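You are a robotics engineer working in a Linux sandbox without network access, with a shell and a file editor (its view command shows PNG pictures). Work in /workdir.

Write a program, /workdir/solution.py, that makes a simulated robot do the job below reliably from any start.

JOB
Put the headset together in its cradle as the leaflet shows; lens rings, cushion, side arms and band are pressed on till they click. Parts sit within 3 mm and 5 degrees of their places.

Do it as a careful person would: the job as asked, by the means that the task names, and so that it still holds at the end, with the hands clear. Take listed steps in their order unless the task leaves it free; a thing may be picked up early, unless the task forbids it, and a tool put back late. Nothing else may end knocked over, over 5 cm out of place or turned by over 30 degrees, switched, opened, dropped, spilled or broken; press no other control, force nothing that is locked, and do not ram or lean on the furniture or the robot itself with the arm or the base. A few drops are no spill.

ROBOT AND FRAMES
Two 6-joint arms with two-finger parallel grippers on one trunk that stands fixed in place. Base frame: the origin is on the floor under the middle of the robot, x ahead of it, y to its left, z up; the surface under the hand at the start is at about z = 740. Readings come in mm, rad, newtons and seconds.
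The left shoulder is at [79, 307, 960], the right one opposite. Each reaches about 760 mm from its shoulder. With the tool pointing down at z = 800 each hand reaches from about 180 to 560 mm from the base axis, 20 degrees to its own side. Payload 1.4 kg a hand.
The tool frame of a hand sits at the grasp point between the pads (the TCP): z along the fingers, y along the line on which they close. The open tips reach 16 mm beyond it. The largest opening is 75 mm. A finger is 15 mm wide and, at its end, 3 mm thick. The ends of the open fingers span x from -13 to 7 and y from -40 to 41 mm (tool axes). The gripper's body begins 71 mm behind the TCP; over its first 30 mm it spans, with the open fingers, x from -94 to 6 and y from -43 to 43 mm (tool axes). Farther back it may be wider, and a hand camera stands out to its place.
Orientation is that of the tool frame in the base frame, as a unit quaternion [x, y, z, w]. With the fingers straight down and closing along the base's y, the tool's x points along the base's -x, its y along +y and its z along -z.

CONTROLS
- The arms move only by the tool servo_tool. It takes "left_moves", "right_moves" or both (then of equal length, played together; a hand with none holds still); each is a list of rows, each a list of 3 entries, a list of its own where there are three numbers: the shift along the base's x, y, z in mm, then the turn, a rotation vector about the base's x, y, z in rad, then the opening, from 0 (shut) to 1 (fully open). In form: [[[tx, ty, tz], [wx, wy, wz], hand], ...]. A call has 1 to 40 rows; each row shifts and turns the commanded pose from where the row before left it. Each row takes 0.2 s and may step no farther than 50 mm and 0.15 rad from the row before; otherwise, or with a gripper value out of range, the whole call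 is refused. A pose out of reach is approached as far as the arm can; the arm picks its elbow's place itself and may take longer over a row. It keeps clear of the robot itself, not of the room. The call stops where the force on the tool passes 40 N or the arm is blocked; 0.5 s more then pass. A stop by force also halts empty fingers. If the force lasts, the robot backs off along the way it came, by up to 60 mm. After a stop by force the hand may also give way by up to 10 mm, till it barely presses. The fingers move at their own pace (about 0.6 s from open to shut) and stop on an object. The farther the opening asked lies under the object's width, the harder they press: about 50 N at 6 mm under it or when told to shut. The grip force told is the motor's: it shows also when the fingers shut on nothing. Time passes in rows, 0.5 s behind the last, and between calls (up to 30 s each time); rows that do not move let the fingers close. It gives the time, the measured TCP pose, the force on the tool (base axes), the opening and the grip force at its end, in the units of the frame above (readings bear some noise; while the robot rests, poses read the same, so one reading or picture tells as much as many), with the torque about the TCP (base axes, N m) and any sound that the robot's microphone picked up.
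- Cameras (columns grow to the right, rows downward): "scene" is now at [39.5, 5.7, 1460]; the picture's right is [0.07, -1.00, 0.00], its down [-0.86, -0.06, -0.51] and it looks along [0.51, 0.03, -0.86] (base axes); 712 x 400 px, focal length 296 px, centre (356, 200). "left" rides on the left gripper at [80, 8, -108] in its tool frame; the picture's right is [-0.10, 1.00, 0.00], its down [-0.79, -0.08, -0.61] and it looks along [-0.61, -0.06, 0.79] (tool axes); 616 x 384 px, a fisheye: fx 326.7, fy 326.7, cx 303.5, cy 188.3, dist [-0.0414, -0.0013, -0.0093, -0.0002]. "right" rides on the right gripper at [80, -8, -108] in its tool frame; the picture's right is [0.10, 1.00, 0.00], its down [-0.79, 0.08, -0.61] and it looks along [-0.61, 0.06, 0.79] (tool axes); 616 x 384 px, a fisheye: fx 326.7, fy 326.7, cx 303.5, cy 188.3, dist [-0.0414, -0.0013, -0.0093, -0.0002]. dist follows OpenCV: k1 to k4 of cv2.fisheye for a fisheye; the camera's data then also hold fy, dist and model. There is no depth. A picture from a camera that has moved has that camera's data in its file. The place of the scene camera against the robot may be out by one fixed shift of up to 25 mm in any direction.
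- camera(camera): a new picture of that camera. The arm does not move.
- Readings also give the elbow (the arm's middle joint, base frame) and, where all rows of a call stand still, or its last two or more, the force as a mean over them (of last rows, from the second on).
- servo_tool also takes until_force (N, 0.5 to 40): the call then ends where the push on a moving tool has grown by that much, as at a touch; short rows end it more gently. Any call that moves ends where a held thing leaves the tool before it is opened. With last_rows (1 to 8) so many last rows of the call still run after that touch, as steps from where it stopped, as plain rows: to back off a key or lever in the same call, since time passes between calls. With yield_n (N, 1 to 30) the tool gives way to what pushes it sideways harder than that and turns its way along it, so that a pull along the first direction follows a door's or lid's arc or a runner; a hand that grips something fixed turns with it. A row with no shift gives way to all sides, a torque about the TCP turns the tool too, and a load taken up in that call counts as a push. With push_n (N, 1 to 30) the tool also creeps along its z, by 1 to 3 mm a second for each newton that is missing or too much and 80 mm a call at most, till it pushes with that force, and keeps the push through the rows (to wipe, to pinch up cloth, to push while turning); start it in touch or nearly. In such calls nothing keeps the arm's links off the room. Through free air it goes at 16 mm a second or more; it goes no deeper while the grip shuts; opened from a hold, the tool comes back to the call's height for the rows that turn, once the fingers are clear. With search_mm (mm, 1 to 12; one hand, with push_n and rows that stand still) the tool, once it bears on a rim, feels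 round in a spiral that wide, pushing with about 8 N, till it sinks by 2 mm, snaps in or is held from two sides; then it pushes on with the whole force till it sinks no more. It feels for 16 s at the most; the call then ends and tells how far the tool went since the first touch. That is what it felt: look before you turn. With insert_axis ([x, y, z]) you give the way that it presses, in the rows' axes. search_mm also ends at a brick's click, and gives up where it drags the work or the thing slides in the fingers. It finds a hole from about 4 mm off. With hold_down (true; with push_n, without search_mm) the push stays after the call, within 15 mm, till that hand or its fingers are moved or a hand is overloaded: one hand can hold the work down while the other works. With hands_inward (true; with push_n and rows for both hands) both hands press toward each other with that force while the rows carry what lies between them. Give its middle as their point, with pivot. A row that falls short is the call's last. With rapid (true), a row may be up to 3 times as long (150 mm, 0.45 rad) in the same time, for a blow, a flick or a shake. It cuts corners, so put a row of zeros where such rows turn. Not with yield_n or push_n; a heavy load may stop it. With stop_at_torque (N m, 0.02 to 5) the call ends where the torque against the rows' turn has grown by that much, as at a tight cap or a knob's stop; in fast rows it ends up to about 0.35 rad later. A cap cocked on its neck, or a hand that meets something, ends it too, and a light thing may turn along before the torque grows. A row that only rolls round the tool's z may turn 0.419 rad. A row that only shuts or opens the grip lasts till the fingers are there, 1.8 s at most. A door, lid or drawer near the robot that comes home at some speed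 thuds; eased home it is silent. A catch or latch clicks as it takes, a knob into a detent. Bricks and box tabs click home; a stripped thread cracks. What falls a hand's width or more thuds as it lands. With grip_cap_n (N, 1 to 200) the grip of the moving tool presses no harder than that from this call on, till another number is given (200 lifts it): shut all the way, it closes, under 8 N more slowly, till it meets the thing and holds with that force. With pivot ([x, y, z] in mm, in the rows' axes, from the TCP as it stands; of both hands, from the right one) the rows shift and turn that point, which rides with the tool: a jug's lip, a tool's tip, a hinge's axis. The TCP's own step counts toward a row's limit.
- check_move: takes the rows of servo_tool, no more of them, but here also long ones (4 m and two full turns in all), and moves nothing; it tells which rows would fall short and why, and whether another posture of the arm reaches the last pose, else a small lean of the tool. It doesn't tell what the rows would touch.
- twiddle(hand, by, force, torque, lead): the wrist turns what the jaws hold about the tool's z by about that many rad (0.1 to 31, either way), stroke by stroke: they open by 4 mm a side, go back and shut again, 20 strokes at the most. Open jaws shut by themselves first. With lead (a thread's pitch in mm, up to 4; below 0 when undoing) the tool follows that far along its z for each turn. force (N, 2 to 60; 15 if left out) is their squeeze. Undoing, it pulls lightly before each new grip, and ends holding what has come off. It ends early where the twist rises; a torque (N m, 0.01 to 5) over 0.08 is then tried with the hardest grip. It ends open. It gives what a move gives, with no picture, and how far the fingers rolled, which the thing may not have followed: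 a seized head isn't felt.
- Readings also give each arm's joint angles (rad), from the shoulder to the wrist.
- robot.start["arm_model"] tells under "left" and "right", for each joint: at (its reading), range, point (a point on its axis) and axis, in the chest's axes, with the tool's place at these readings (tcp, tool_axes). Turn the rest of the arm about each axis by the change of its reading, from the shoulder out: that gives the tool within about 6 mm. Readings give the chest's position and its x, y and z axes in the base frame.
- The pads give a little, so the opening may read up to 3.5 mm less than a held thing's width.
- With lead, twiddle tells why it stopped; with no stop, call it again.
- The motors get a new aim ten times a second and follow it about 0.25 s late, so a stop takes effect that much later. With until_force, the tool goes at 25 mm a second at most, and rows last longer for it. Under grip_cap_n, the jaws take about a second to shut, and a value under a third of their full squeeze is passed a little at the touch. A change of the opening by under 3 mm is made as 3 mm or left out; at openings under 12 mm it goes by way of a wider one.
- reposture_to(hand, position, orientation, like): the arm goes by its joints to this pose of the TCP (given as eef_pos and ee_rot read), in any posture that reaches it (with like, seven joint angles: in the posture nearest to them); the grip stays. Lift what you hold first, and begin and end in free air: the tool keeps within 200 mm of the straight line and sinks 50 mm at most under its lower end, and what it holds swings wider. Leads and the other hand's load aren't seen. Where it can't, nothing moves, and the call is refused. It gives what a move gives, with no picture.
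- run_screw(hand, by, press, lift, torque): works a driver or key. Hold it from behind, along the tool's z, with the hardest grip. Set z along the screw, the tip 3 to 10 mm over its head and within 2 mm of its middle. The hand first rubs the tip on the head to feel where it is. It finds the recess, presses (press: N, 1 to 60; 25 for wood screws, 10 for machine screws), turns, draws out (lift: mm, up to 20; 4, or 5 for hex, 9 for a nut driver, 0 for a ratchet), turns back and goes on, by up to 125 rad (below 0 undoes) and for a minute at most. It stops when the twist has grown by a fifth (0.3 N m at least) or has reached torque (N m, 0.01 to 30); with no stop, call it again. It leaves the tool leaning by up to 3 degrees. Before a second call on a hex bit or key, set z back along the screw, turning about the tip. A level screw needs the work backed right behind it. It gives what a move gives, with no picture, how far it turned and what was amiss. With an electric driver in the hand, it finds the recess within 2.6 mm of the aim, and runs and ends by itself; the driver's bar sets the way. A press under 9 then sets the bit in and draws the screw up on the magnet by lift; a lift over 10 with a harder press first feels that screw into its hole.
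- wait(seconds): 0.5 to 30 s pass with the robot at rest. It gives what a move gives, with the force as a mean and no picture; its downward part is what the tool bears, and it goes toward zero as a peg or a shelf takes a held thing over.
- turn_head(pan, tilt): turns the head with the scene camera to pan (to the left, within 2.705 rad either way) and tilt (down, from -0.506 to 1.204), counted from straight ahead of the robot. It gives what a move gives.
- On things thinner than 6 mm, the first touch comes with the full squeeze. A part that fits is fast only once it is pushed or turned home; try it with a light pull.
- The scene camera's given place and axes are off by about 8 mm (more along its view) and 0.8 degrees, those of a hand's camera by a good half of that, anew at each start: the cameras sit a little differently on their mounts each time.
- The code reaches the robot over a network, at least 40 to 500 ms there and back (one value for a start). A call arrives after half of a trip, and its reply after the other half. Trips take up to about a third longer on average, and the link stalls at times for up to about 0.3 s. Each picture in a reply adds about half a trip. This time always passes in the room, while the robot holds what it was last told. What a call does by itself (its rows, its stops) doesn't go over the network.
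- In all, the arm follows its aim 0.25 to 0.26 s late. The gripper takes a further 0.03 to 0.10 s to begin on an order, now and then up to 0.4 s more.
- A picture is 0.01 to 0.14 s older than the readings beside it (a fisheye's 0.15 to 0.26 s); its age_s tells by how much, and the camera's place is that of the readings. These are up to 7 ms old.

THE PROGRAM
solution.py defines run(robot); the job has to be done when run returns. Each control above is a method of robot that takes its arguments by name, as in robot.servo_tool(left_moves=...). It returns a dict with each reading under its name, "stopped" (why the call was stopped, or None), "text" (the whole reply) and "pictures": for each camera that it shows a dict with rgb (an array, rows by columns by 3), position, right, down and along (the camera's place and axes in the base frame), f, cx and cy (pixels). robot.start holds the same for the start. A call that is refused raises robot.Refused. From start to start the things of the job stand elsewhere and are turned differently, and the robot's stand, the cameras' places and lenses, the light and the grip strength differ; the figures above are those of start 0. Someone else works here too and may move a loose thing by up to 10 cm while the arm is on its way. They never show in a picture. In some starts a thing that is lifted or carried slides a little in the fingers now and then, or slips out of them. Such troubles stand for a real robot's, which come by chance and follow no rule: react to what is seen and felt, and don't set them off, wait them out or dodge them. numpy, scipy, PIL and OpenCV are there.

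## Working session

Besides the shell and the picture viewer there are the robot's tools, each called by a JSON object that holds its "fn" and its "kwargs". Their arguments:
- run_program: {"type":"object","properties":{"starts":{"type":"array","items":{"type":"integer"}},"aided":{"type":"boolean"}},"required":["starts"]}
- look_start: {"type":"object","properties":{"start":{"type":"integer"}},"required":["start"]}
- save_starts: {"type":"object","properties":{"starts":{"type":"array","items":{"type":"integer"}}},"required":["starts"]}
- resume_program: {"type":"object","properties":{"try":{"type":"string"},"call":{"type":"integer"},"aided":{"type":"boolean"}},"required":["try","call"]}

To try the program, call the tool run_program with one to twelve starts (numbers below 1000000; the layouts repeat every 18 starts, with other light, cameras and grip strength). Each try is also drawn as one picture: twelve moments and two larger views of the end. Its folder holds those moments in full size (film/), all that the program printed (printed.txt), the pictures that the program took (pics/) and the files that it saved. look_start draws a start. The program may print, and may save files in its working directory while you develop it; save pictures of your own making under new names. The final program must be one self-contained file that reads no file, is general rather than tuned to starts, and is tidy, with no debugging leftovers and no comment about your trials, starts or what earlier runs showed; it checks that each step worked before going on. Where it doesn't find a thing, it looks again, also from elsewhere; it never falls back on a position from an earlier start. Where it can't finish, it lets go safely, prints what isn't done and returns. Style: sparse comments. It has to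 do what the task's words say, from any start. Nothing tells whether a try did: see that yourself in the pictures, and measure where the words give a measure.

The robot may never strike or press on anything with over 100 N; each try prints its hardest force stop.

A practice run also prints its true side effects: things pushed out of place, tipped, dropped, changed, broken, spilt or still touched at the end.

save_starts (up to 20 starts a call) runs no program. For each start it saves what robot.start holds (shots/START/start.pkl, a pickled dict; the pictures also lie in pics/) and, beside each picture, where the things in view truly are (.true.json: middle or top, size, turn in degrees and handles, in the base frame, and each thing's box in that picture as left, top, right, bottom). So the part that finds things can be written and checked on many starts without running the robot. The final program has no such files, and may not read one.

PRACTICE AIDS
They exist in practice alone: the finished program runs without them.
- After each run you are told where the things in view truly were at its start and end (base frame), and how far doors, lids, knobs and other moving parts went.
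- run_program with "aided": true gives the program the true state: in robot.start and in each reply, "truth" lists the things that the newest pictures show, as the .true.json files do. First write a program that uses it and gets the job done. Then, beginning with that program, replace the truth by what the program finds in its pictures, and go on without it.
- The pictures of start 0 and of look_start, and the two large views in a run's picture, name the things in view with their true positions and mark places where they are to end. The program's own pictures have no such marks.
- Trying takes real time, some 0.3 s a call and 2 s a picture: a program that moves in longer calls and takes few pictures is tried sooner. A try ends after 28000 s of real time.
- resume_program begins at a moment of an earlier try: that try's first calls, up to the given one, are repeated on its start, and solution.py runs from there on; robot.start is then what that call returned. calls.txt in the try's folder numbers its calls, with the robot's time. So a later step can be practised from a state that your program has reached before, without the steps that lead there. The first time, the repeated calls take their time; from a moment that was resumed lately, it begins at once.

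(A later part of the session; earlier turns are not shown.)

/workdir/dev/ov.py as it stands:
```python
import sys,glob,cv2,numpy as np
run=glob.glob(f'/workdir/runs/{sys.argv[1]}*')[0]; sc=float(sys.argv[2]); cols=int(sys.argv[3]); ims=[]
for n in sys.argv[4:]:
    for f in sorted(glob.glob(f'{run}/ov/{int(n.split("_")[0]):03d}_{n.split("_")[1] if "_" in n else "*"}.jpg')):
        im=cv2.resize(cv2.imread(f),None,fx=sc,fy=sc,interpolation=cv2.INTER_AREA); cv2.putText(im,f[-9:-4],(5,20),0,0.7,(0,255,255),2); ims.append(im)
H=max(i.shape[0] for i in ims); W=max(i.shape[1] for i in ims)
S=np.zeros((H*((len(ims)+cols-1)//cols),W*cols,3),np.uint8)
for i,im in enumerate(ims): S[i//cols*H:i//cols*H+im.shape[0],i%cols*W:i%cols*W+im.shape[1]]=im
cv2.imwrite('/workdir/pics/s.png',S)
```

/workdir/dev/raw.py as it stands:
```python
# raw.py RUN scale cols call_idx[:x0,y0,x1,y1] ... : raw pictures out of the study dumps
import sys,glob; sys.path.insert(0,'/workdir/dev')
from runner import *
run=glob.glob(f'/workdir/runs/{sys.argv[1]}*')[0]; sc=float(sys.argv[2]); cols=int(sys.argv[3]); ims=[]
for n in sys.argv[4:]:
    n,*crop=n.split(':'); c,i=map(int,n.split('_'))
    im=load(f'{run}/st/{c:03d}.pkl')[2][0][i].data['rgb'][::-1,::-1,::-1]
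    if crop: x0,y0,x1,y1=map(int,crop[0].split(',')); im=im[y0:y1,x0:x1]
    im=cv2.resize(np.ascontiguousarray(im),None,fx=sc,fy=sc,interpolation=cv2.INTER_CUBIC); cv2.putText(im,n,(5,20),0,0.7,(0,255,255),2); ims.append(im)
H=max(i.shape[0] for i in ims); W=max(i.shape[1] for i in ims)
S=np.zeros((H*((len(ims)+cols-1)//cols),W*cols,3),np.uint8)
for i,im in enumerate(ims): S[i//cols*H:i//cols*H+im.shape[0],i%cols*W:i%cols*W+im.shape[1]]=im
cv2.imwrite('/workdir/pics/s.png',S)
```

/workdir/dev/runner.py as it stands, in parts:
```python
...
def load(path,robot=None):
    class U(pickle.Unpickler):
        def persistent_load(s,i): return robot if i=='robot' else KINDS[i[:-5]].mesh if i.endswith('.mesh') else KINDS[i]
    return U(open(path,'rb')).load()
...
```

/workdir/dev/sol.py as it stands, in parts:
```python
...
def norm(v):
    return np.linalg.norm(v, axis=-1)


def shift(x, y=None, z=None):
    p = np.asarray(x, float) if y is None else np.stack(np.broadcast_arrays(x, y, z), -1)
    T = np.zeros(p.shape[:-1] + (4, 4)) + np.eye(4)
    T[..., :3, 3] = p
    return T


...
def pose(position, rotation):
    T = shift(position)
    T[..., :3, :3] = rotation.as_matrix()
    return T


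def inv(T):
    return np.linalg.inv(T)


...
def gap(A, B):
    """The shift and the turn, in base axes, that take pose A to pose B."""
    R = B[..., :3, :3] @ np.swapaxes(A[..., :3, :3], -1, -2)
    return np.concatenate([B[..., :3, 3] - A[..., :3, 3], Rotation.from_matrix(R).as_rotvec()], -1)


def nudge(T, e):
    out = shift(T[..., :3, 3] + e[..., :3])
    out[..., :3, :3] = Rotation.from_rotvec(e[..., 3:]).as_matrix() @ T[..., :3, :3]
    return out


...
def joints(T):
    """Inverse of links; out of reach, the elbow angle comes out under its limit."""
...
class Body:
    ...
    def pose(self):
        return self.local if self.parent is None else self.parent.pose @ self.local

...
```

View /workdir/runs/019_start7/film.png

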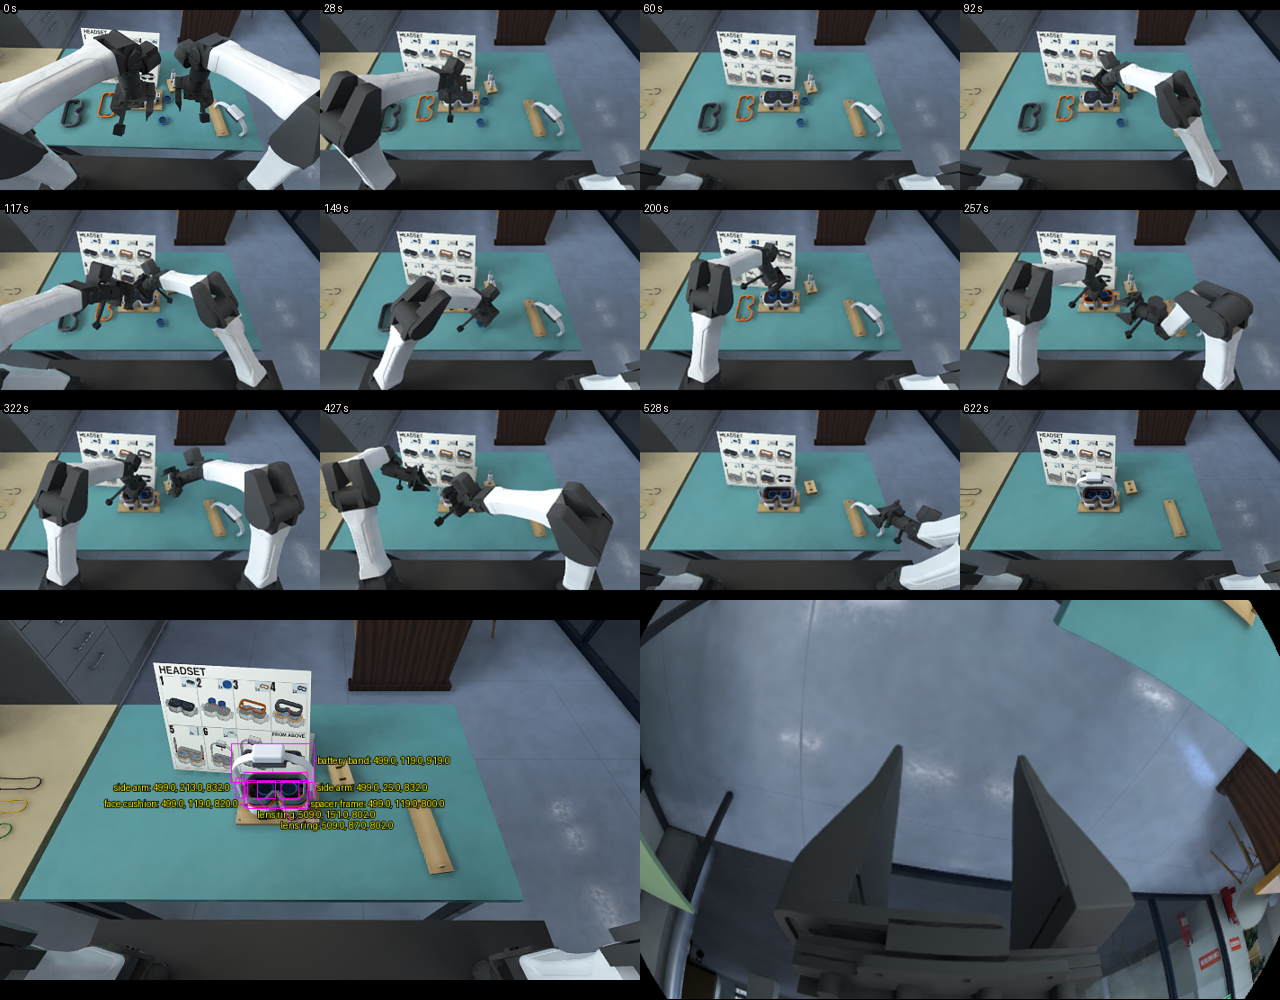

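```bash
cd /workdir && for s in 0 1 2 3 4 5 6 7; do echo "== $s"; grep -E "direct|width|TROUBLE|again|heard|right [0-9]|left [0-9]" runs/019_start$s/notes.txt | sed -e 's/  */ /g' | cut -c1-60 | sed -e 's/ \[.*//' | tr '\n' ';'; echo; done
```

```text
== 0
[24] lens ring right 4.67 11 0 direct;[33] width 45.80 46.80;[54] heard snap;[63] lens ring right 3.95 9 0 direct;[70] width 45.20 46.80;[88] heard snap;[97] spacer left 4.21 9 0 direct;[107] width 6.00 7.10;[140] cushion left 5.12 171 0 direct;[144] width 25.00 9.00;[146] TROUBLE the fingers missed the cushion;[148] cushion left 5.13 171 0 direct;[154] width 25.00 9.00;[156] TROUBLE the fingers missed the cushion;[158] cushion left 5.12 171 0 direct;[163] width 25.20 9.00;[165] TROUBLE the fingers missed the cushion;
== 1
[24] lens ring right 6.00 13 0 direct;[30] width 45.80 46.80;[49] heard snap;[58] lens ring right 3.90 9 0 direct;[67] width 45.80 46.80;[88] heard snap;[97] spacer right 3.70 50 0 direct;[105] width 5.90 7.10;[134] cushion left 4.05 9 0 direct;[141] width 10.20 9.00;[162] heard snap;[171] side arm right 4.33 61 0 direct;[179] width 23.10 24.10;[205] heard snap;[213] side arm right 2.79 61 0 direct;[220] width 23.10 24.10;[247] heard snap;[256] band right 3.02 25 0.00 direct;[264] width 41.50 42.60;[295] heard snap;
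== 2
[24] lens ring left 3.81 9 0 direct;[30] width 45.70 46.80;[50] heard snap;[59] lens ring right 4.37 10 0 direct;[62] TROUBLE the lens ring is no longer where it was;[64] lens ring right 4.84 11 0 direct;[72] width 45.40 46.80;[91] heard snap;[99] spacer left 4.79 50 0 direct;[108] width 5.90 7.10;[140] cushion left 3.82 8 0 direct;[150] width 9.50 9.00;[168] -- again;[193] -- again;[218] -- again;[243] -- again;[257] -- again;[280] -- again;[305] -- again;[330] -- again;[331] TROUBLE the cushion would not go on;
== 3
[26] lens ring left 4.52 11 0 direct;[32] width 45.40 46.80;[57] heard snap;[66] lens ring left 3.64 9 0 direct;[72] width 45.40 46.80;[93] heard snap;[101] spacer left 3.57 7 0 direct;[108] width 5.80 7.10;[137] cushion left 3.50 7 0 direct;[147] width 10.60 9.00;[165] heard snap;[173] side arm left 3.16 62 0 direct;[179] width 23.00 24.10;[215] heard snap;[216] heard pop;[217] heard snap;[223] side arm right 2.96 62 0 direct;[229] width 23.40 24.10;[254] heard snap;[263] band right 8.87 100 0.00 direct;[263] TROUBLE no free way for the right arm;[265] band right 8.89 100 0.00 direct;[265] TROUBLE no free way for the right arm;[267] band right 8.85 100 0.00 direct;[267] TROUBLE no free way for the right arm;
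== 4
[24] lens ring left 3.82 9 0 direct;[31] width 45.40 46.80;[52] heard snap;[61] lens ring right 5.38 12 0 direct;[68] width 45.40 46.80;[87] heard snap;[96] spacer left 4.07 49 0 direct;[105] width 5.70 7.10;[133] cushion left 3.66 8 0 direct;[139] width 9.90 9.00;[157] heard snap;[166] side arm left 3.21 62 0 direct;[172] width 23.20 24.10;[197] heard snap;[206] side arm right 2.43 24 0 direct;[212] width 8.10 8.80;[231] TROUBLE the side arm could not be made out in the hand;
== 5
[24] lens ring left 5.46 10 0 direct;[30] width 45.40 46.80;[52] heard snap;[61] lens ring left 3.70 9 0 direct;[69] width 45.40 46.80;[87] heard snap;[95] spacer left 3.49 6 0 direct;[101] width 5.90 7.10;[128] cushion left 3.59 90 0 direct;[137] width 11.30 9.00;[162] -- again;[184] -- again;[206] -- again;[229] -- again;[250] -- again;[273] -- again;[293] -- again;[315] -- again;[316] TROUBLE the cushion would not go on;
== 6
[24] lens ring right 4.41 10 0 direct;[32] width 45.80 46.80;[50] heard snap;[59] lens ring left 3.96 10 0 direct;[65] width 45.80 46.80;[87] heard snap;[96] spacer left 3.79 8 0 direct;[104] width 5.90 7.10;[134] cushion left 3.76 91 0 direct;[140] width 9.10 9.00;[152] -- again;[172] -- again;[202] -- again;[214] -- again;[247] -- again;[284] -- again;[292] -- again;[309] -- again;[310] TROUBLE the cushion would not go on;
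== 7
[26] lens ring right 5.65 13 0 direct;[34] width 45.80 46.80;[54] heard snap;[63] lens ring left 3.62 8 0 direct;[69] width 45.40 46.80;[88] heard snap;[96] spacer left 3.55 7 0 direct;[104] width 5.90 7.10;[136] cushion left 3.27 7 0 direct;[146] width 10.70 9.00;[163] heard snap;[172] side arm left 5.20 63 0 direct;[182] width 23.20 24.10;[209] heard snap;[218] side arm right 3.27 63 0 direct;[226] width 23.20 24.10;[249] heard snap;[258] band right 4.15 27 0.00 direct;[268] width 41.50 42.60;[296] heard snap;
```

```bash
cd /workdir && for s in 2 5 6; do echo "== $s"; n=$(grep -E "cushion (left|right)" runs/019_start$s/notes.txt | head -1 | sed -e 's/^\[\([0-9]*\)\].*/\1/'); W=130 ./nv 019_start$s $n | head -42; done
```

```text
== 2
[140] refound cushion [1 2.1 -2.7]
[140] cushion left 3.82 8 0 direct
[150] width 9.50 9 [0.7 -0.6 2.5 -0 0 -0.1]
[152] lookouts 26 [5 0 11 7] [-3.1 -2.5 -2.3 -2.2]
[153] watching [273.9 76.1 113.6]
[155] hunt None [[0.65, 733.09]] 46.69 46.78
[155] hunt None [[0.57, 932.71]] 46.69 46.67
[155] hunt cushion [[0.14, 413.3], [0.11, 197.82]] 46.69 47.25
[155] hunt cushion [[0.14, 420.05], [0.11, 165.0]] 47.25 90.86
[155] seen [15.7 -7.2 19.9 12.1 17.5 1 ] 0.83/392 0.90/409 blur 0.48 [21.8 -0.6 24.6 1.7 27 -1.3]
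[160] hunt None [[0.44, 663.87]] 58.82 60.14
[160] hunt None [[0.56, 691.67]] 60.14 59.93
[160] seen [5 -7.4 20.9 -0.8 -1.8 -0.2] 0.87/370 0.88/342 blur 0.69 [-0.3 0.1 -0.2 -0.4 -0.4 0.4]
[164] before [-6.7 3.6 7.1 1 1.5 0 ]
[168] seen [-8.5 3.6 2.9 0.4 0 -0.3] 0.89/381 0.79/424 blur 0.57 [-0.5 0.2 -0.1 -0.4 -0.5 0.5]
[168] -- again
[174] hunt None [[0.56, 596.97]] 74.48 75.27
[174] seen [-3.4 2.3 12 0.7 0.2 0.2] 0.85/378 0.77/390 blur 0.67 [-0.1 0.1 -0 -0.2 -0.1 0.2]
[178] before [0.2 -1.3 13 0 -0.2 -0.1]
[182] hunt None [[0.55, 494.6]] 65.50 69.61
[182] seen [0.1 -0.3 1.4 0.1 -0.2 -0.1] 0.79/374 0.78/403 blur 0.59 [-0.1 0 -0 -0.1 -0.1 0.3]
[183] lean 0 10 [-4.8 1.2 -4.6 0.3 1.1 -0 ] [2.7, -1.6, 6.3]
[185] !! left [] stopped in row 2 (left hand): the arm was blocked; the commanded pose is now the measured one 8.60
[185] lean 0 15 [-1.8 -2.6 -0.1 -0.5 0.3 -0.2] [-0.8, 0.6, 1.1]
[187] !! left [] stopped in row 6 (left hand): the arm was blocked; the commanded pose is now the measured one 8.60
[187] lean 0 20 [-1.2 -3.6 0.5 -0.8 -0 -0.2] [-1.8, 1.6, 2.7]
[189] !! left [] stopped in row 8 (left hand): the arm was blocked; the commanded pose is now the measured one 8.60
[189] lean 0 25 [-2 -4.6 -1.7 -0.6 0.9 -0.2] [-4.9, 4.2, 7.0]
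[191] !! left [] stopped in row 9 (left hand): the arm was blocked; the commanded pose is now the measured one 8.60
[191] lean 0 30 [-1.4 -5.1 -2.2 -0.5 1.3 -0.1] [-8.6, 5.4, 10.6]
[193] lean 0 0 [-1.4 -4.2 -1.5 -0.2 1.4 0 ] [-0.6, 0.9, 6.1]
[193] -- again
[199] hunt None [[0.53, 532.75]] 73.80 73.36
[199] seen [-7.9 4 8.4 0.7 0.1 -0.9] 0.88/381 0.84/468 blur 0.62 [-1.5 0.4 -0.4 -0.6 -1.7 0.6]
[203] before [-3.9 -0 7 0.4 0.8 0.1]
[207] hunt None [[0.65, 498.79]] 69.56 56.29
[207] seen [0.3 -0.7 1.4 -0 -0.3 -0.3] 0.76/392 0.77/402 blur 0.59 [-0 -0.1 -0 0.1 -0.1 0 ]
[208] lean 0 10 [-4.1 -0.2 -4.9 0.4 1.2 -0.4] [-3.7, 2.9, 11.6]
[210] lean 0 15 [-6 -1.1 -7.7 0.5 1.7 -0.5] [-2.7, 2.1, 16.8]
[212] !! left [] stopped in row 2 (left hand): the arm was blocked; the commanded pose is now the measured one 8.60
[212] lean 0 20 [0.3 -3.5 -0.3 -0.4 0.3 -0.3] [-2.1, 1.9, 5.9]
[214] !! left [] stopped in row 8 (left hand): the arm was blocked; the commanded pose is now the measured one 8.60
== 5
[128] refound cushion [-1.7 2.1 3.4]
[128] cushion left 3.59 90 0 direct
[137] width 11.30 9 [0.3 -0.4 1.9 -0.2 -0.1 0 ]
[139] lookouts 24 [8 7 2 3] [-5 -4.1 -4 -3.9]
[140] watching [262.1 8.5 160.3]
[142] hunt None [[0.71, 689.58]] 27.26 28.18
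[142] hunt cushion [[0.17, 412.92], [0.17, 455.99]] 28.18 60.50
[142] seen [-1.9 -10.2 23.5 -0.2 -0.3 -5.9] 0.83/378 0.83/415 blur 0.50 [-7.9 -4.1 3.2 1.3 -0 5.5]
[147] seen [0.1 -0.7 13.7 0.1 -0 -0.1] 0.85/375 0.86/464 blur 0.46 [0.2 -0.1 -0.1 0.2 0.1 -0 ]
[147] before [0.1 -0.7 13.7 0.1 -0 -0.1]
[151] hunt None [[0.64, 591.86]] 48.59 47.44
[151] seen [0.3 -0.4 1.3 -0.1 -0.1 -0.1] 0.80/377 0.74/410 blur 0.52 [0.2 0 -0 -0 0.1 -0.1]
[152] lean 0 10 [-1.9 0.3 -0.7 0.2 0.4 -0.1] [1.0, -1.0, 7.5]
[154] lean 0 15 [-3.6 1.5 -2.7 0.3 0.9 0 ] [-0.6, -1.0, 13.1]
[156] lean 0 20 [-3.9 2.1 -4 0.5 1 0 ] [-0.4, -0.7, 16.7]
[158] lean 0 25 [-6.7 2.2 -7.7 0.8 1.5 -0 ] [2.2, -2.1, 21.4]
[160] lean 0 30 [-9.9 3.8 -13.8 1.2 2.5 -0.1] [2.7, -2.2, 24.8]
[162] lean 0 0 [-1.6 -0.8 -0.2 -0 0.5 -0.1] [-4.8, 0.2, -1.3]
[162] -- again
[166] seen [1.3 0.9 14.2 0.4 -0.5 0.2] 0.84/373 0.85/457 blur 0.46 [0 0.4 -0.3 -0.4 0.1 -0.2]
[169] before [-0 -0 12.8 -0.1 0.1 0.1]
[173] hunt None [[0.68, 600.25]] 50.40 50.79
[173] seen [0.4 -0.3 1.4 -0 -0 -0 ] 0.80/387 0.74/412 blur 0.51 [0.2 0 0.2 0.1 0.2 -0.2]
[174] lean 0 10 [-2.3 1.3 -2 0.4 0.6 0.1] [-2.1, 0.1, 6.9]
[176] lean 0 15 [-3 2.5 -3.5 0.4 0.8 0.2] [-0.1, -1.1, 13.6]
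[178] lean 0 20 [-4 3.2 -4.8 0.6 0.9 0.1] [1.5, -0.8, 17.4]
[180] lean 0 25 [-6.3 3.6 -7.5 0.7 1.4 -0.1] [3.0, -1.8, 22.8]
[182] lean 0 30 [-7.8 4 -11.6 1.1 2 -0 ] [4.8, -3.1, 25.4]
[184] lean 0 0 [-1.5 0 -0.5 0 0.3 -0.1] [0.3, -0.3, -1.0]
[184] -- again
[188] seen [1 -0.1 14.6 0 -0.3 0.4] 0.82/377 0.87/458 blur 0.45 [0 0.4 -0.1 -0.3 0.1 -0.3]
[191] before [-0.1 -0 14.1 -0.2 0 0.1]
[195] hunt None [[0.65, 614.68]] 49.87 49.82
[195] hunt cushion [[0.78, 385.82], [0.7, 412.4]] 49.87 50
[195] hunt cushion [[0.78, 385.82], [0.7, 412.4]] 49.87 49.97
[195] hunt None [[0.7, 412.4]] 49.87 49.60
[195] seen [0.3 -0.1 1.4 -0.1 0 -0 ] 0.78/385 0.70/412 blur 0.50 [0.2 -0 0.3 0.2 0.1 -0.1]
[196] lean 0 10 [-1.8 1.4 -1.4 0.3 0.4 -0.1] [2.8, -1.7, 8.2]
[198] lean 0 15 [-2.8 1 -2.4 0.4 0.6 -0.2] [0.1, -0.4, 11.8]
[200] lean 0 20 [-3.1 2.1 -4.1 0.5 0.8 -0.2] [-0.3, -1.2, 16.8]
[202] lean 0 25 [-5.4 2.7 -6.9 0.6 1.2 -0.2] [2.8, -1.2, 22.4]
[204] lean 0 30 [-7.6 3.8 -12.2 0.9 2 -0.2] [4.7, -2.4, 25.6]
== 6
[134] refound cushion [-0.7 2.4 0.8]
[134] cushion left 3.76 91 0 direct
[137] hunt cushion [[0.56, 512.66]] 3.67 3.81
[140] width 9.10 9 [0.4 -0.2 0 -0 -0.1 -0.2]
[142] lookouts 27 [10 7 4 1] [-5.5 -5.3 -5.2 -4.8]
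[143] watching [252.7 68.7 162.1]
[145] hunt None [[0.61, 633.87]] 52.12 52.76
[145] hunt cushion [[0.54, 389.99], [0.63, 449.21]] 52.76 51.93
[145] hunt cushion [[0.54, 389.99], [0.63, 449.21]] 52.76 52.29
[145] hunt None [[0.63, 449.21]] 52.76 52.06
[145] seen [1.5 -2.4 26 -0.6 -0.4 -0.3] 0.54/389 0.63/449 blur 0.56 [-0.6 -0.4 0.6 0.3 -0.4 0.4]
[148] hunt None [[0.52, 639.48]] 42.75 42.96
[148] hunt None [[0.69, 670.76]] 42.75 42.97
[148] hunt cushion [[0.55, 394.27], [0.62, 468.7]] 42.75 43.19
[148] hunt cushion [[0.56, 393.44], [0.62, 470.08]] 43.19 43.11
[148] hunt None [[0.62, 470.08]] 43.19 42.59
[148] seen [0 0 13.7 0.1 -0.1 -0.1] 0.56/393 0.62/470 blur 0.51 [-0 0.1 0 0 -0 0 ]
[148] before [0 0 13.7 0.1 -0.1 -0.1]
[152] hunt None [[0.49, 559.47]] 34.36 34.10
[152] hunt None [[0.65, 579.84]] 34.36 34.73
[152] hunt cushion [[0.48, 395.13], [0.66, 429.28]] 34.73 34.15
[152] hunt cushion [[0.48, 395.13], [0.66, 429.28]] 34.73 33.93
[152] hunt None [[0.66, 429.28]] 34.73 35.35
[152] seen [0.5 0.1 2.9 -0.1 -0.1 -0 ] 0.48/387 0.67/435 blur 0.83 [-0.4 -0 0.4 0.1 -0.2 0.1]
[152] -- again
[156] hunt None [[0.5, 633.94]] 39.28 38.95
[156] hunt None [[0.67, 660.42]] 39.28 38.91
[156] hunt cushion [[0.53, 390.2], [0.66, 438.26]] 39.28 38.42
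[156] hunt cushion [[0.53, 390.2], [0.66, 438.26]] 39.28 38.81
[156] hunt None [[0.66, 438.26]] 39.28 38.78
[156] seen [0.9 -0.2 14.9 0 -0.2 0.2] 0.53/390 0.66/438 blur 0.51 [0.2 0.1 -0.3 -0.2 0.1 -0.1]
[157] before [-0.3 0.2 11.1 -0.1 -0 -0.4]
[161] hunt None [[0.47, 553.56]] 33.55 35.48
[161] hunt None [[0.7, 577.65]] 35.48 34.72
[161] hunt cushion [[0.52, 390.69], [0.66, 439.66]] 35.48 35.22
[161] hunt cushion [[0.52, 390.69], [0.66, 439.66]] 35.48 35.49
[161] hunt None [[0.66, 439.66]] 35.48 35.01
[161] seen [0.3 -0.3 2.9 0.1 -0.2 0 ] 0.52/390 0.66/439 blur 0.55 [0 -0 -0.1 0.1 0 -0 ]
[162] lean 0 10 [-2.2 1.3 -0.5 0.4 0.5 0.1] [0.4, 0.3, 8.1]
[164] lean 0 15 [-3.5 1.4 -2.8 0.6 0.4 -0.2] [-1.1, -0.7, 13.0]
[166] lean 0 20 [-4.7 2.9 -5.3 1 1 -0 ] [0.5, -0.7, 17.1]
[168] lean 0 25 [-6.1 3 -7.8 1.1 1.5 -0.1] [1.1, -0.5, 21.8]
```

```bash
cd /workdir && W=160 ./nv 019_start2 140 'XXX' | head -24; python3 dev/raw.py 019_start2 1 2 155_0 155_1 182_0 182_1
```

```text
[140] find cushion 0.83 0.91 659 [560.1 378.8 737.5]
[140] find cushion 0.72 0.71 649 [560 378.8 737.4]
[140] find cushion 0.60 0.14 477 [611.4 422.1 742.7]
[140] refound cushion [1 2.1 -2.7]
[140] study {} [-0.2 0 2.5 -0.3 -0.4 0 ]
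[140] cushion left 3.82 8 0 direct
[143] study {} [0 0.3 -0.8 -0.1 0.1 0 ]
[143] settle [2.8 -0.5 7.4] [-0.6 -4.5 9.2 -5.1 -0.1 -2.7]
[144] settle [0 0.4 1.3] [-0.3 -7.4 12.3 -5.1 -0.1 -1.7]
[145] settle [2.3 0.4 -5.2] [-0.3 -4.3 5 -0.5 -0.1 -1.7]
[146] settle [1.9 0.4 1.5] [-0.3 -4.1 2.3 0.4 -0.1 -1.7]
[147] settle [-2.1 0.2 -2.5] [-0.3 -4.1 4.7 -0.7 -0.1 -1.7]
[148] settle [1.1 0.7 2.3] [-0.3 -4.8 2 2.2 -0.1 -1.7]
[149] settle [1.1 -0.3 -0.7] [-0.3 -4.8 1.7 0.3 -0.1 -1.7]
[149] at grasp [-1.1 0.3 0.7 -0 0.2 -0 ] [-2.3, 0.6, 0.0]
[150] width 9.50 9 [0.7 -0.6 2.5 -0 0 -0.1]
[151] == checkpoint held 452s real, 42s cpu
[152] lookouts 26 [5 0 11 7] [-3.1 -2.5 -2.3 -2.2]
[153] watching [273.9 76.1 113.6]
[155] hunt None [[0.65, 733.09]] 46.69 46.78
[155] hunt None [[0.57, 932.71]] 46.69 46.67
[155] hunt cushion [[0.14, 413.3], [0.11, 197.82]] 46.69 47.25
[155] hunt cushion [[0.14, 420.05], [0.11, 165.0]] 47.25 90.86
[155] study {cradle: 0.96/144 0.99/173, visor: 0.47/103 0.63/107, spacer: 0.77/247 0.80/267, cushio: 0.83/392 0.90/409, side a: 0.99/90 0/0, lens r: 0.92/37 
```

View /workdir/pics/s.png

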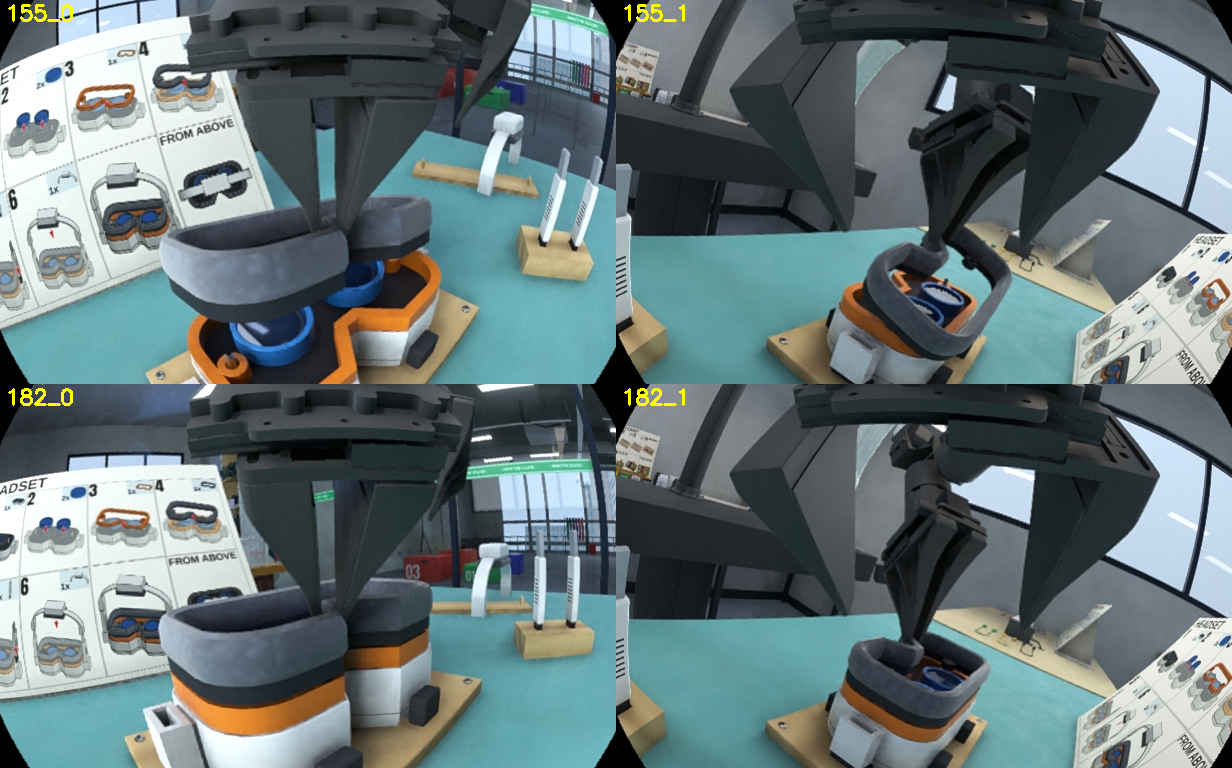

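```bash
cd /workdir && cat dev/calls.py; cat > dev/blocked.py <<'E'
import sys,glob,pickle; sys.path.insert(0,'/workdir/dev')
from runner import *
for run in sorted(glob.glob(f'/workdir/runs/{sys.argv[1]}*')):
    f=open(run+'/calls.pkl','rb'); st=pickle.load(f); C={h:pose(st[h+'_eef_pos'],Rotation.from_quat(st[h+'_ee_rot'])) for h in('left','right')}; n=0; prev=st; rows=[]
    while True:
        try: name,kw,r=pickle.load(f)
        except EOFError: break
        n+=1
        if name!='servo_tool': continue
        for h in C:
            if h+'_moves' in kw:
                M=pose(r[h+'_eef_pos'],Rotation.from_quat(r[h+'_ee_rot'])); M0=pose(prev[h+'_eef_pos'],Rotation.from_quat(prev[h+'_ee_rot']))
                mv=kw[h+'_moves']; stop=r['stopped']; k=int(stop.split('row ')[1].split()[0]) if stop else len(mv)
                for a,b,g in mv[:k]: C[h]=nudge(C[h],np.r_[a,b])
                e=gap(M0 if stop else M,C[h]); 
                q=np.delete(r[h+'_joint angles'],2)
                if stop or norm(e[:3])>float(sys.argv[2]): rows.append(f"{run[-10:]} {n} {h[0]} {'STOP' if stop else '    '} {k}/{len(mv)} {norm(e[:3]):.0f}mm {norm(e[3:]):.2f}rad dq {(joints(inv(shift(79,307*(1 if h=='left' else -1),960))@C[h])-joints(inv(shift(79,307*(1 if h=='left' else -1),960))@(M0 if stop else M)))*100} F {norm(np.array(r[h+'_contact_force'])):.0f} tilt {np.degrees(np.arccos(-M[2,2])):.0f}")
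                if stop: C[h]=M
        prev=r
    print('\n'.join(rows[:int(sys.argv[3])]))
E
python3 dev/blocked.py 019_start2 45 16; python3 dev/blocked.py 019_start7 45 14; python3 dev/blocked.py 019_start1 50 14;  python3 dev/blocked.py 019_start5 70 4
```

```text
import sys,glob,pickle,numpy as np
np.set_printoptions(precision=1,suppress=True,linewidth=220,legacy='1.25')
def load(prefix):
    run=glob.glob(f'/workdir/runs/{prefix}*')[0]; f=open(run+'/calls.pkl','rb'); out=[pickle.load(f)]
    while True:
        try: out.append(pickle.load(f))
        except EOFError: break
    return out
if __name__=='__main__':
    C=load(sys.argv[1]); base=set(C[0].keys())
    for i,c in enumerate(C[1:],1):
        name,kw,r=c
        lines=[l for l in r['text'].split('\n') if not l.startswith(('clock','left_','right_','chest','head pan','left joints','right joints'))]
        if name!='camera' and (lines or r['stopped']): print(i,name,{k:v for k,v in kw.items() if 'moves' not in k},r['stopped'],lines,[k for k in r if k not in base and 'mean' not in k and 'allow' not in k])
019_start2 46 l      2/2 48mm 0.12rad dq [-0.3  5.9  3.7  2.7  0.9  0.3] F 11 tilt 23
019_start2 47 l      12/12 48mm 0.13rad dq [-0.3  6.3  2.8  3.6  1.   0.2] F 11 tilt 23
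019_start2 48 l      2/2 70mm 0.19rad dq [-0.2  9.1  4.5  5.3  1.2  0.2] F 13 tilt 23
019_start2 49 l      12/12 71mm 0.19rad dq [-0.2  8.8  5.   4.8  1.4  0.1] F 14 tilt 23
019_start2 50 l      2/2 91mm 0.25rad dq [-0.3 11.7  6.   6.8  1.6  0.4] F 17 tilt 23
019_start2 51 l      12/12 92mm 0.25rad dq [-0.  11.8  5.9  7.3  1.1  0.1] F 18 tilt 23
019_start2 86 r      2/2 60mm 0.17rad dq [-0.4  6.   4.1  6.5 -1.1 -0.1] F 11 tilt 32
019_start2 87 r      12/12 60mm 0.17rad dq [-0.1  6.1  4.   6.7 -1.1 -0. ] F 9 tilt 32
019_start2 88 r      2/2 88mm 0.25rad dq [ 0.3  9.5  5.1 10.5 -2.3 -0.2] F 13 tilt 32
019_start2 89 r      12/12 89mm 0.25rad dq [ 0.1  9.4  5.4 10.5 -2.4 -0.6] F 12 tilt 32
019_start2 90 r      2/2 116mm 0.34rad dq [ 0.  12.3  7.4 13.6 -3.5 -0.7] F 18 tilt 31
019_start2 91 r      12/12 116mm 0.33rad dq [ 0.1 11.9  7.9 13.1 -3.5 -0.6] F 17 tilt 31
019_start2 183 l      3/3 84mm 0.27rad dq [-0.   5.5  4.8 16.7  0.2  0.8] F 7 tilt 49
019_start2 184 l      12/12 84mm 0.27rad dq [-0.1  5.3  5.1 16.3  0.4  0.9] F 7 tilt 49
019_start2 185 l STOP 2/2 128mm 0.41rad dq [-0.2  8.5  7.5 25.4  0.2  1.6] F 1 tilt 50
019_start2 187 l STOP 6/6 177mm 0.58rad dq [-0.3 12.6  9.8 35.9 -0.3  2.3] F 4 tilt 51
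019_start7 50 r      3/3 83mm 0.23rad dq [-0.   7.6  4.6 10.4 -1.4 -0.3] F 10 tilt 39
019_start7 51 r      12/12 83mm 0.23rad dq [-0.   8.   3.5 11.8 -0.9 -0. ] F 10 tilt 39
019_start7 52 r STOP 2/2 123mm 0.35rad dq [ 0.  11.8  5.6 17.8 -1.8 -0.2] F 2 tilt 40
019_start7 54 r STOP 6/6 166mm 0.48rad dq [ 0.1 15.5  8.7 23.6 -2.7 -0.5] F 3 tilt 39
019_start7 85 l      2/2 60mm 0.15rad dq [-0.4  9.7  3.8  2.  -0.5  0. ] F 13 tilt 16
019_start7 86 l      12/12 60mm 0.16rad dq [-0.4  9.8  3.5  2.3 -0.5  0.1] F 13 tilt 16
019_start7 87 l      2/2 79mm 0.21rad dq [-0.6 12.6  5.   3.  -0.6  0.2] F 19 tilt 16
019_start7 88 l      12/12 78mm 0.21rad dq [-0.7 12.6  4.6  3.4 -0.4  0.3] F 18 tilt 16
019_start7 159 l      2/2 47mm 0.14rad dq [-0.2  6.8  3.2  4.2  0.2  0.3] F 10 tilt 16
019_start7 160 l      12/12 47mm 0.14rad dq [-0.3  6.7  3.4  4.   0.2  0.5] F 9 tilt 16
019_start7 161 l      2/2 67mm 0.21rad dq [-0.4  9.8  4.5  6.9  0.3  0.5] F 15 tilt 16
019_start7 162 l      12/12 67mm 0.21rad dq [-0.6  9.5  4.9  6.4  0.7  0.5] F 15 tilt 15
019_start7 163 l      2/2 87mm 0.28rad dq [-0.4 12.3  6.4  9.1  0.6  0.6] F 19 tilt 15
019_start7 164 l      12/12 87mm 0.28rad dq [-0.7 12.3  6.2  9.3  0.4  0.7] F 20 tilt 15
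019_start1 45 r      3/3 77mm 0.22rad dq [ 0.4  6.6  4.2 11.3 -0.4 -0.5] F 9 tilt 42
019_start1 46 r      12/12 77mm 0.22rad dq [ 0.3  6.6  4.2 11.4 -0.6 -0.4] F 9 tilt 42
019_start1 47 r STOP 2/2 116mm 0.34rad dq [ 0.4 10.   6.3 17.9 -0.8 -0.7] F 0 tilt 42
019_start1 49 r STOP 6/6 159mm 0.48rad dq [ 0.3 14.   8.7 25.2 -0.5 -0.9] F 5 tilt 42
019_start1 86 r      2/2 60mm 0.16rad dq [-0.6  8.   4.1  3.5  0.8  0.3] F 13 tilt 21
019_start1 87 r      12/12 59mm 0.16rad dq [-0.5  8.1  3.7  4.   0.7  0.1] F 15 tilt 21
019_start1 88 r      2/2 80mm 0.21rad dq [-0.4 10.8  5.5  5.1  0.5 -0. ] F 18 tilt 21
019_start1 89 r      12/12 81mm 0.21rad dq [-0.5 10.1  7.   3.8  0.7 -0.2] F 19 tilt 20
019_start1 158 l      2/2 59mm 0.19rad dq [-0.7  7.1  3.3  8.2 -0.6  1.1] F 9 tilt 19
019_start1 159 l      12/12 59mm 0.18rad dq [-0.6  7.   3.6  7.7 -0.4  1.4] F 9 tilt 19
019_start1 160 l      2/2 87mm 0.27rad dq [-0.7 10.2  5.8 11.1 -0.8  1.5] F 15 tilt 19
019_start1 161 l      12/12 86mm 0.28rad dq [-0.7 10.5  5.1 11.8 -0.6  1.5] F 15 tilt 19
019_start1 162 l      2/2 111mm 0.36rad dq [-1.  13.8  6.2 16.1 -1.   1.9] F 20 tilt 18
019_start1 163 l      12/12 111mm 0.36rad dq [-0.8 13.4  6.9 15.4 -1.1  1.6] F 20 tilt 18
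019_start5 50 l      2/2 70mm 0.20rad dq [-0.1  8.1  5.2  6.7  2.   0.2] F 14 tilt 27
019_start5 51 l      12/12 70mm 0.20rad dq [-0.3  8.3  4.8  7.   2.2  0.3] F 13 tilt 27
019_start5 52 l      2/2 92mm 0.27rad dq [-0.1 11.1  6.2  9.8  2.5  0.5] F 18 tilt 27
019_start5 53 l      12/12 92mm 0.27rad dq [-0.1 10.9  6.5  9.4  2.1  0.5] F 17 tilt 26
```

```bash
cd /workdir && W=170 ./nv 019_start4 206 'settle|find|checkpoint' | head -40; python3 dev/ov.py 019_start4 0.5 2 217 223 229
```

```text
[206] refound slotted block [2.3 3.8 -2.6]
[206] study {cradle: 0.94/173, visor: 0.75/107, spacer: 0.86/65, cushio: 0.74/388, side a: 0.92/110, lens r: 0.85/27} [0.9 3.9 1.4 0.4 -0.5 0 ]
[206] side arm right 2.43 24 0 direct
[209] study {cradle: 0.95/429, visor: 0.76/92, spacer: 0.96/67, cushio: 0.71/326, side a: 0.82/57} [-0.1 0.3 2 -0.1 -0 -0.1]
[211] at grasp [-1.1 -0.2 -1.2 -0.2 0.7 -0.1] [-4.6, -0.7, 1.6]
[212] width 8.10 8.80 [-1.2 -0.1 -1.2 -0.1 0.7 -0.2]
[214] lookouts 21 [3 7 2 4] [4.3 4.4 4.6 4.8]
[215] watching [286.4 71.7 138.7]
[217] hunt side arm [[0.52, 59.34], [0.97, 59.75]] 76.51 74.04
[217] hunt side arm [[0.52, 59.34], [0.97, 59.75]] 76.51 74.55
[217] study {cradle: 0/0 0.89/108, visor: 0.35/51 0.58/69, spacer: 0.85/18 0.96/70, cushio: 0.77/332 0.92/350, side a: 0.90/53 0.70/33, lens r: 0.83/46 0.98/47} [-1.1 
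[217] seen [-2.1 4.9 72 2.1 0.4 0.4] 0.52/59 0.97/59 blur 1.04 [-2.1 0.1 1.2 -0.3 0.2 -0.1]
[222] hunt None [[0.65, 747.98]] 74.67 75.43
[222] hunt side arm [[0.48, 60.87], [0.95, 31.53]] 75.43 74.15
[222] hunt side arm [[0.48, 60.87], [0.95, 31.53]] 75.43 74.91
[222] study {cradle: 0.94/16 0.97/108, visor: 0.39/80 0.58/70, spacer: 0.50/50 0.87/63, cushio: 0.70/463 0.91/346, side a: 0.72/59 0.73/30, lens r: 0.81/51 0.94/47} [-0.3
[222] seen [0.2 2.8 33.1 0.5 -0.1 -0.3] 0.48/60 0.95/31 blur 1.24 [0.2 -0.1 -0.3 0.3 -0.1 0.2]
[223] watching [272.5 -2.6 186.8]
[225] hunt None [[0.67, 741.63]] 75.21 74.97
[225] hunt side arm [[0.45, 61.86], [0.95, 35.08]] 75.21 74.77
[225] hunt side arm [[0.45, 61.86], [0.95, 35.08]] 75.21 74.79
[225] study {cradle: 1/16 0.96/82, visor: 0.48/68 0.54/55, spacer: 0.26/56 0.97/73, cushio: 0.71/464 0.93/330, side a: 0.77/59 0.86/58, lens r: 0.83/51 1/65} [0.1 0
[225] seen [-0.2 2.8 33.1 0.5 0 -0 ] 0.45/61 0.95/35 blur 1.33 [0.3 0.1 -0.4 -0.2 0.1 -0.2]
[226] watching [286.5 -0.1 268.2]
[228] hunt None [[0.68, 744.29]] 89.17 88.97
[228] hunt side arm [[0.43, 59.84], [0.92, 65.6]] 89.17 87.76
[228] hunt side arm [[0.43, 59.84], [0.92, 65.6]] 89.17 88.12
[228] study {cradle: 1/16 0.98/190, visor: 0.41/67 0.61/97, spacer: 0.51/58 0.98/99, cushio: 0.70/466 0.90/386, side a: 0.84/58 0.85/55, lens r: 0.85/51 0.96/92} [0.3 
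[228] seen [-0.4 2.6 33.4 0.2 0 -0.1] 0.43/59 0.92/65 blur 1.22 [0.1 -0.5 -0.5 0.3 -0 -0.1]
[229] watching [282.2 69.9 268.8]
[231] hunt None [[0.66, 746.7]] 85.83 85.48
[231] hunt side arm [[0.48, 59.86], [0.93, 61.66]] 85.83 84.27
[231] hunt side arm [[0.48, 59.86], [0.93, 61.66]] 85.83 84.06
[231] study {cradle: 1/16 0.89/208, visor: 0.37/74 0.64/143, spacer: 0.33/55 0.96/136, cushio: 0.70/465 0.89/465, side a: 0.84/57 1/14, lens r: 0.77/51 0.99/77} [0.
[231] seen [0.3 2.9 33.5 0.5 -0.2 -1.1] 0.48/59 0.93/61 blur 0.96 [-0.5 0.3 0.3 0.6 -0.1 1 ]
[231] TROUBLE the side arm could not be made out in the hand
[231] Traceback (most recent call last):
 File "/workdir/dev/runner.py", line 63, in main
 else: sol.run(rec)
 ~~~~~~~^^^^^
```

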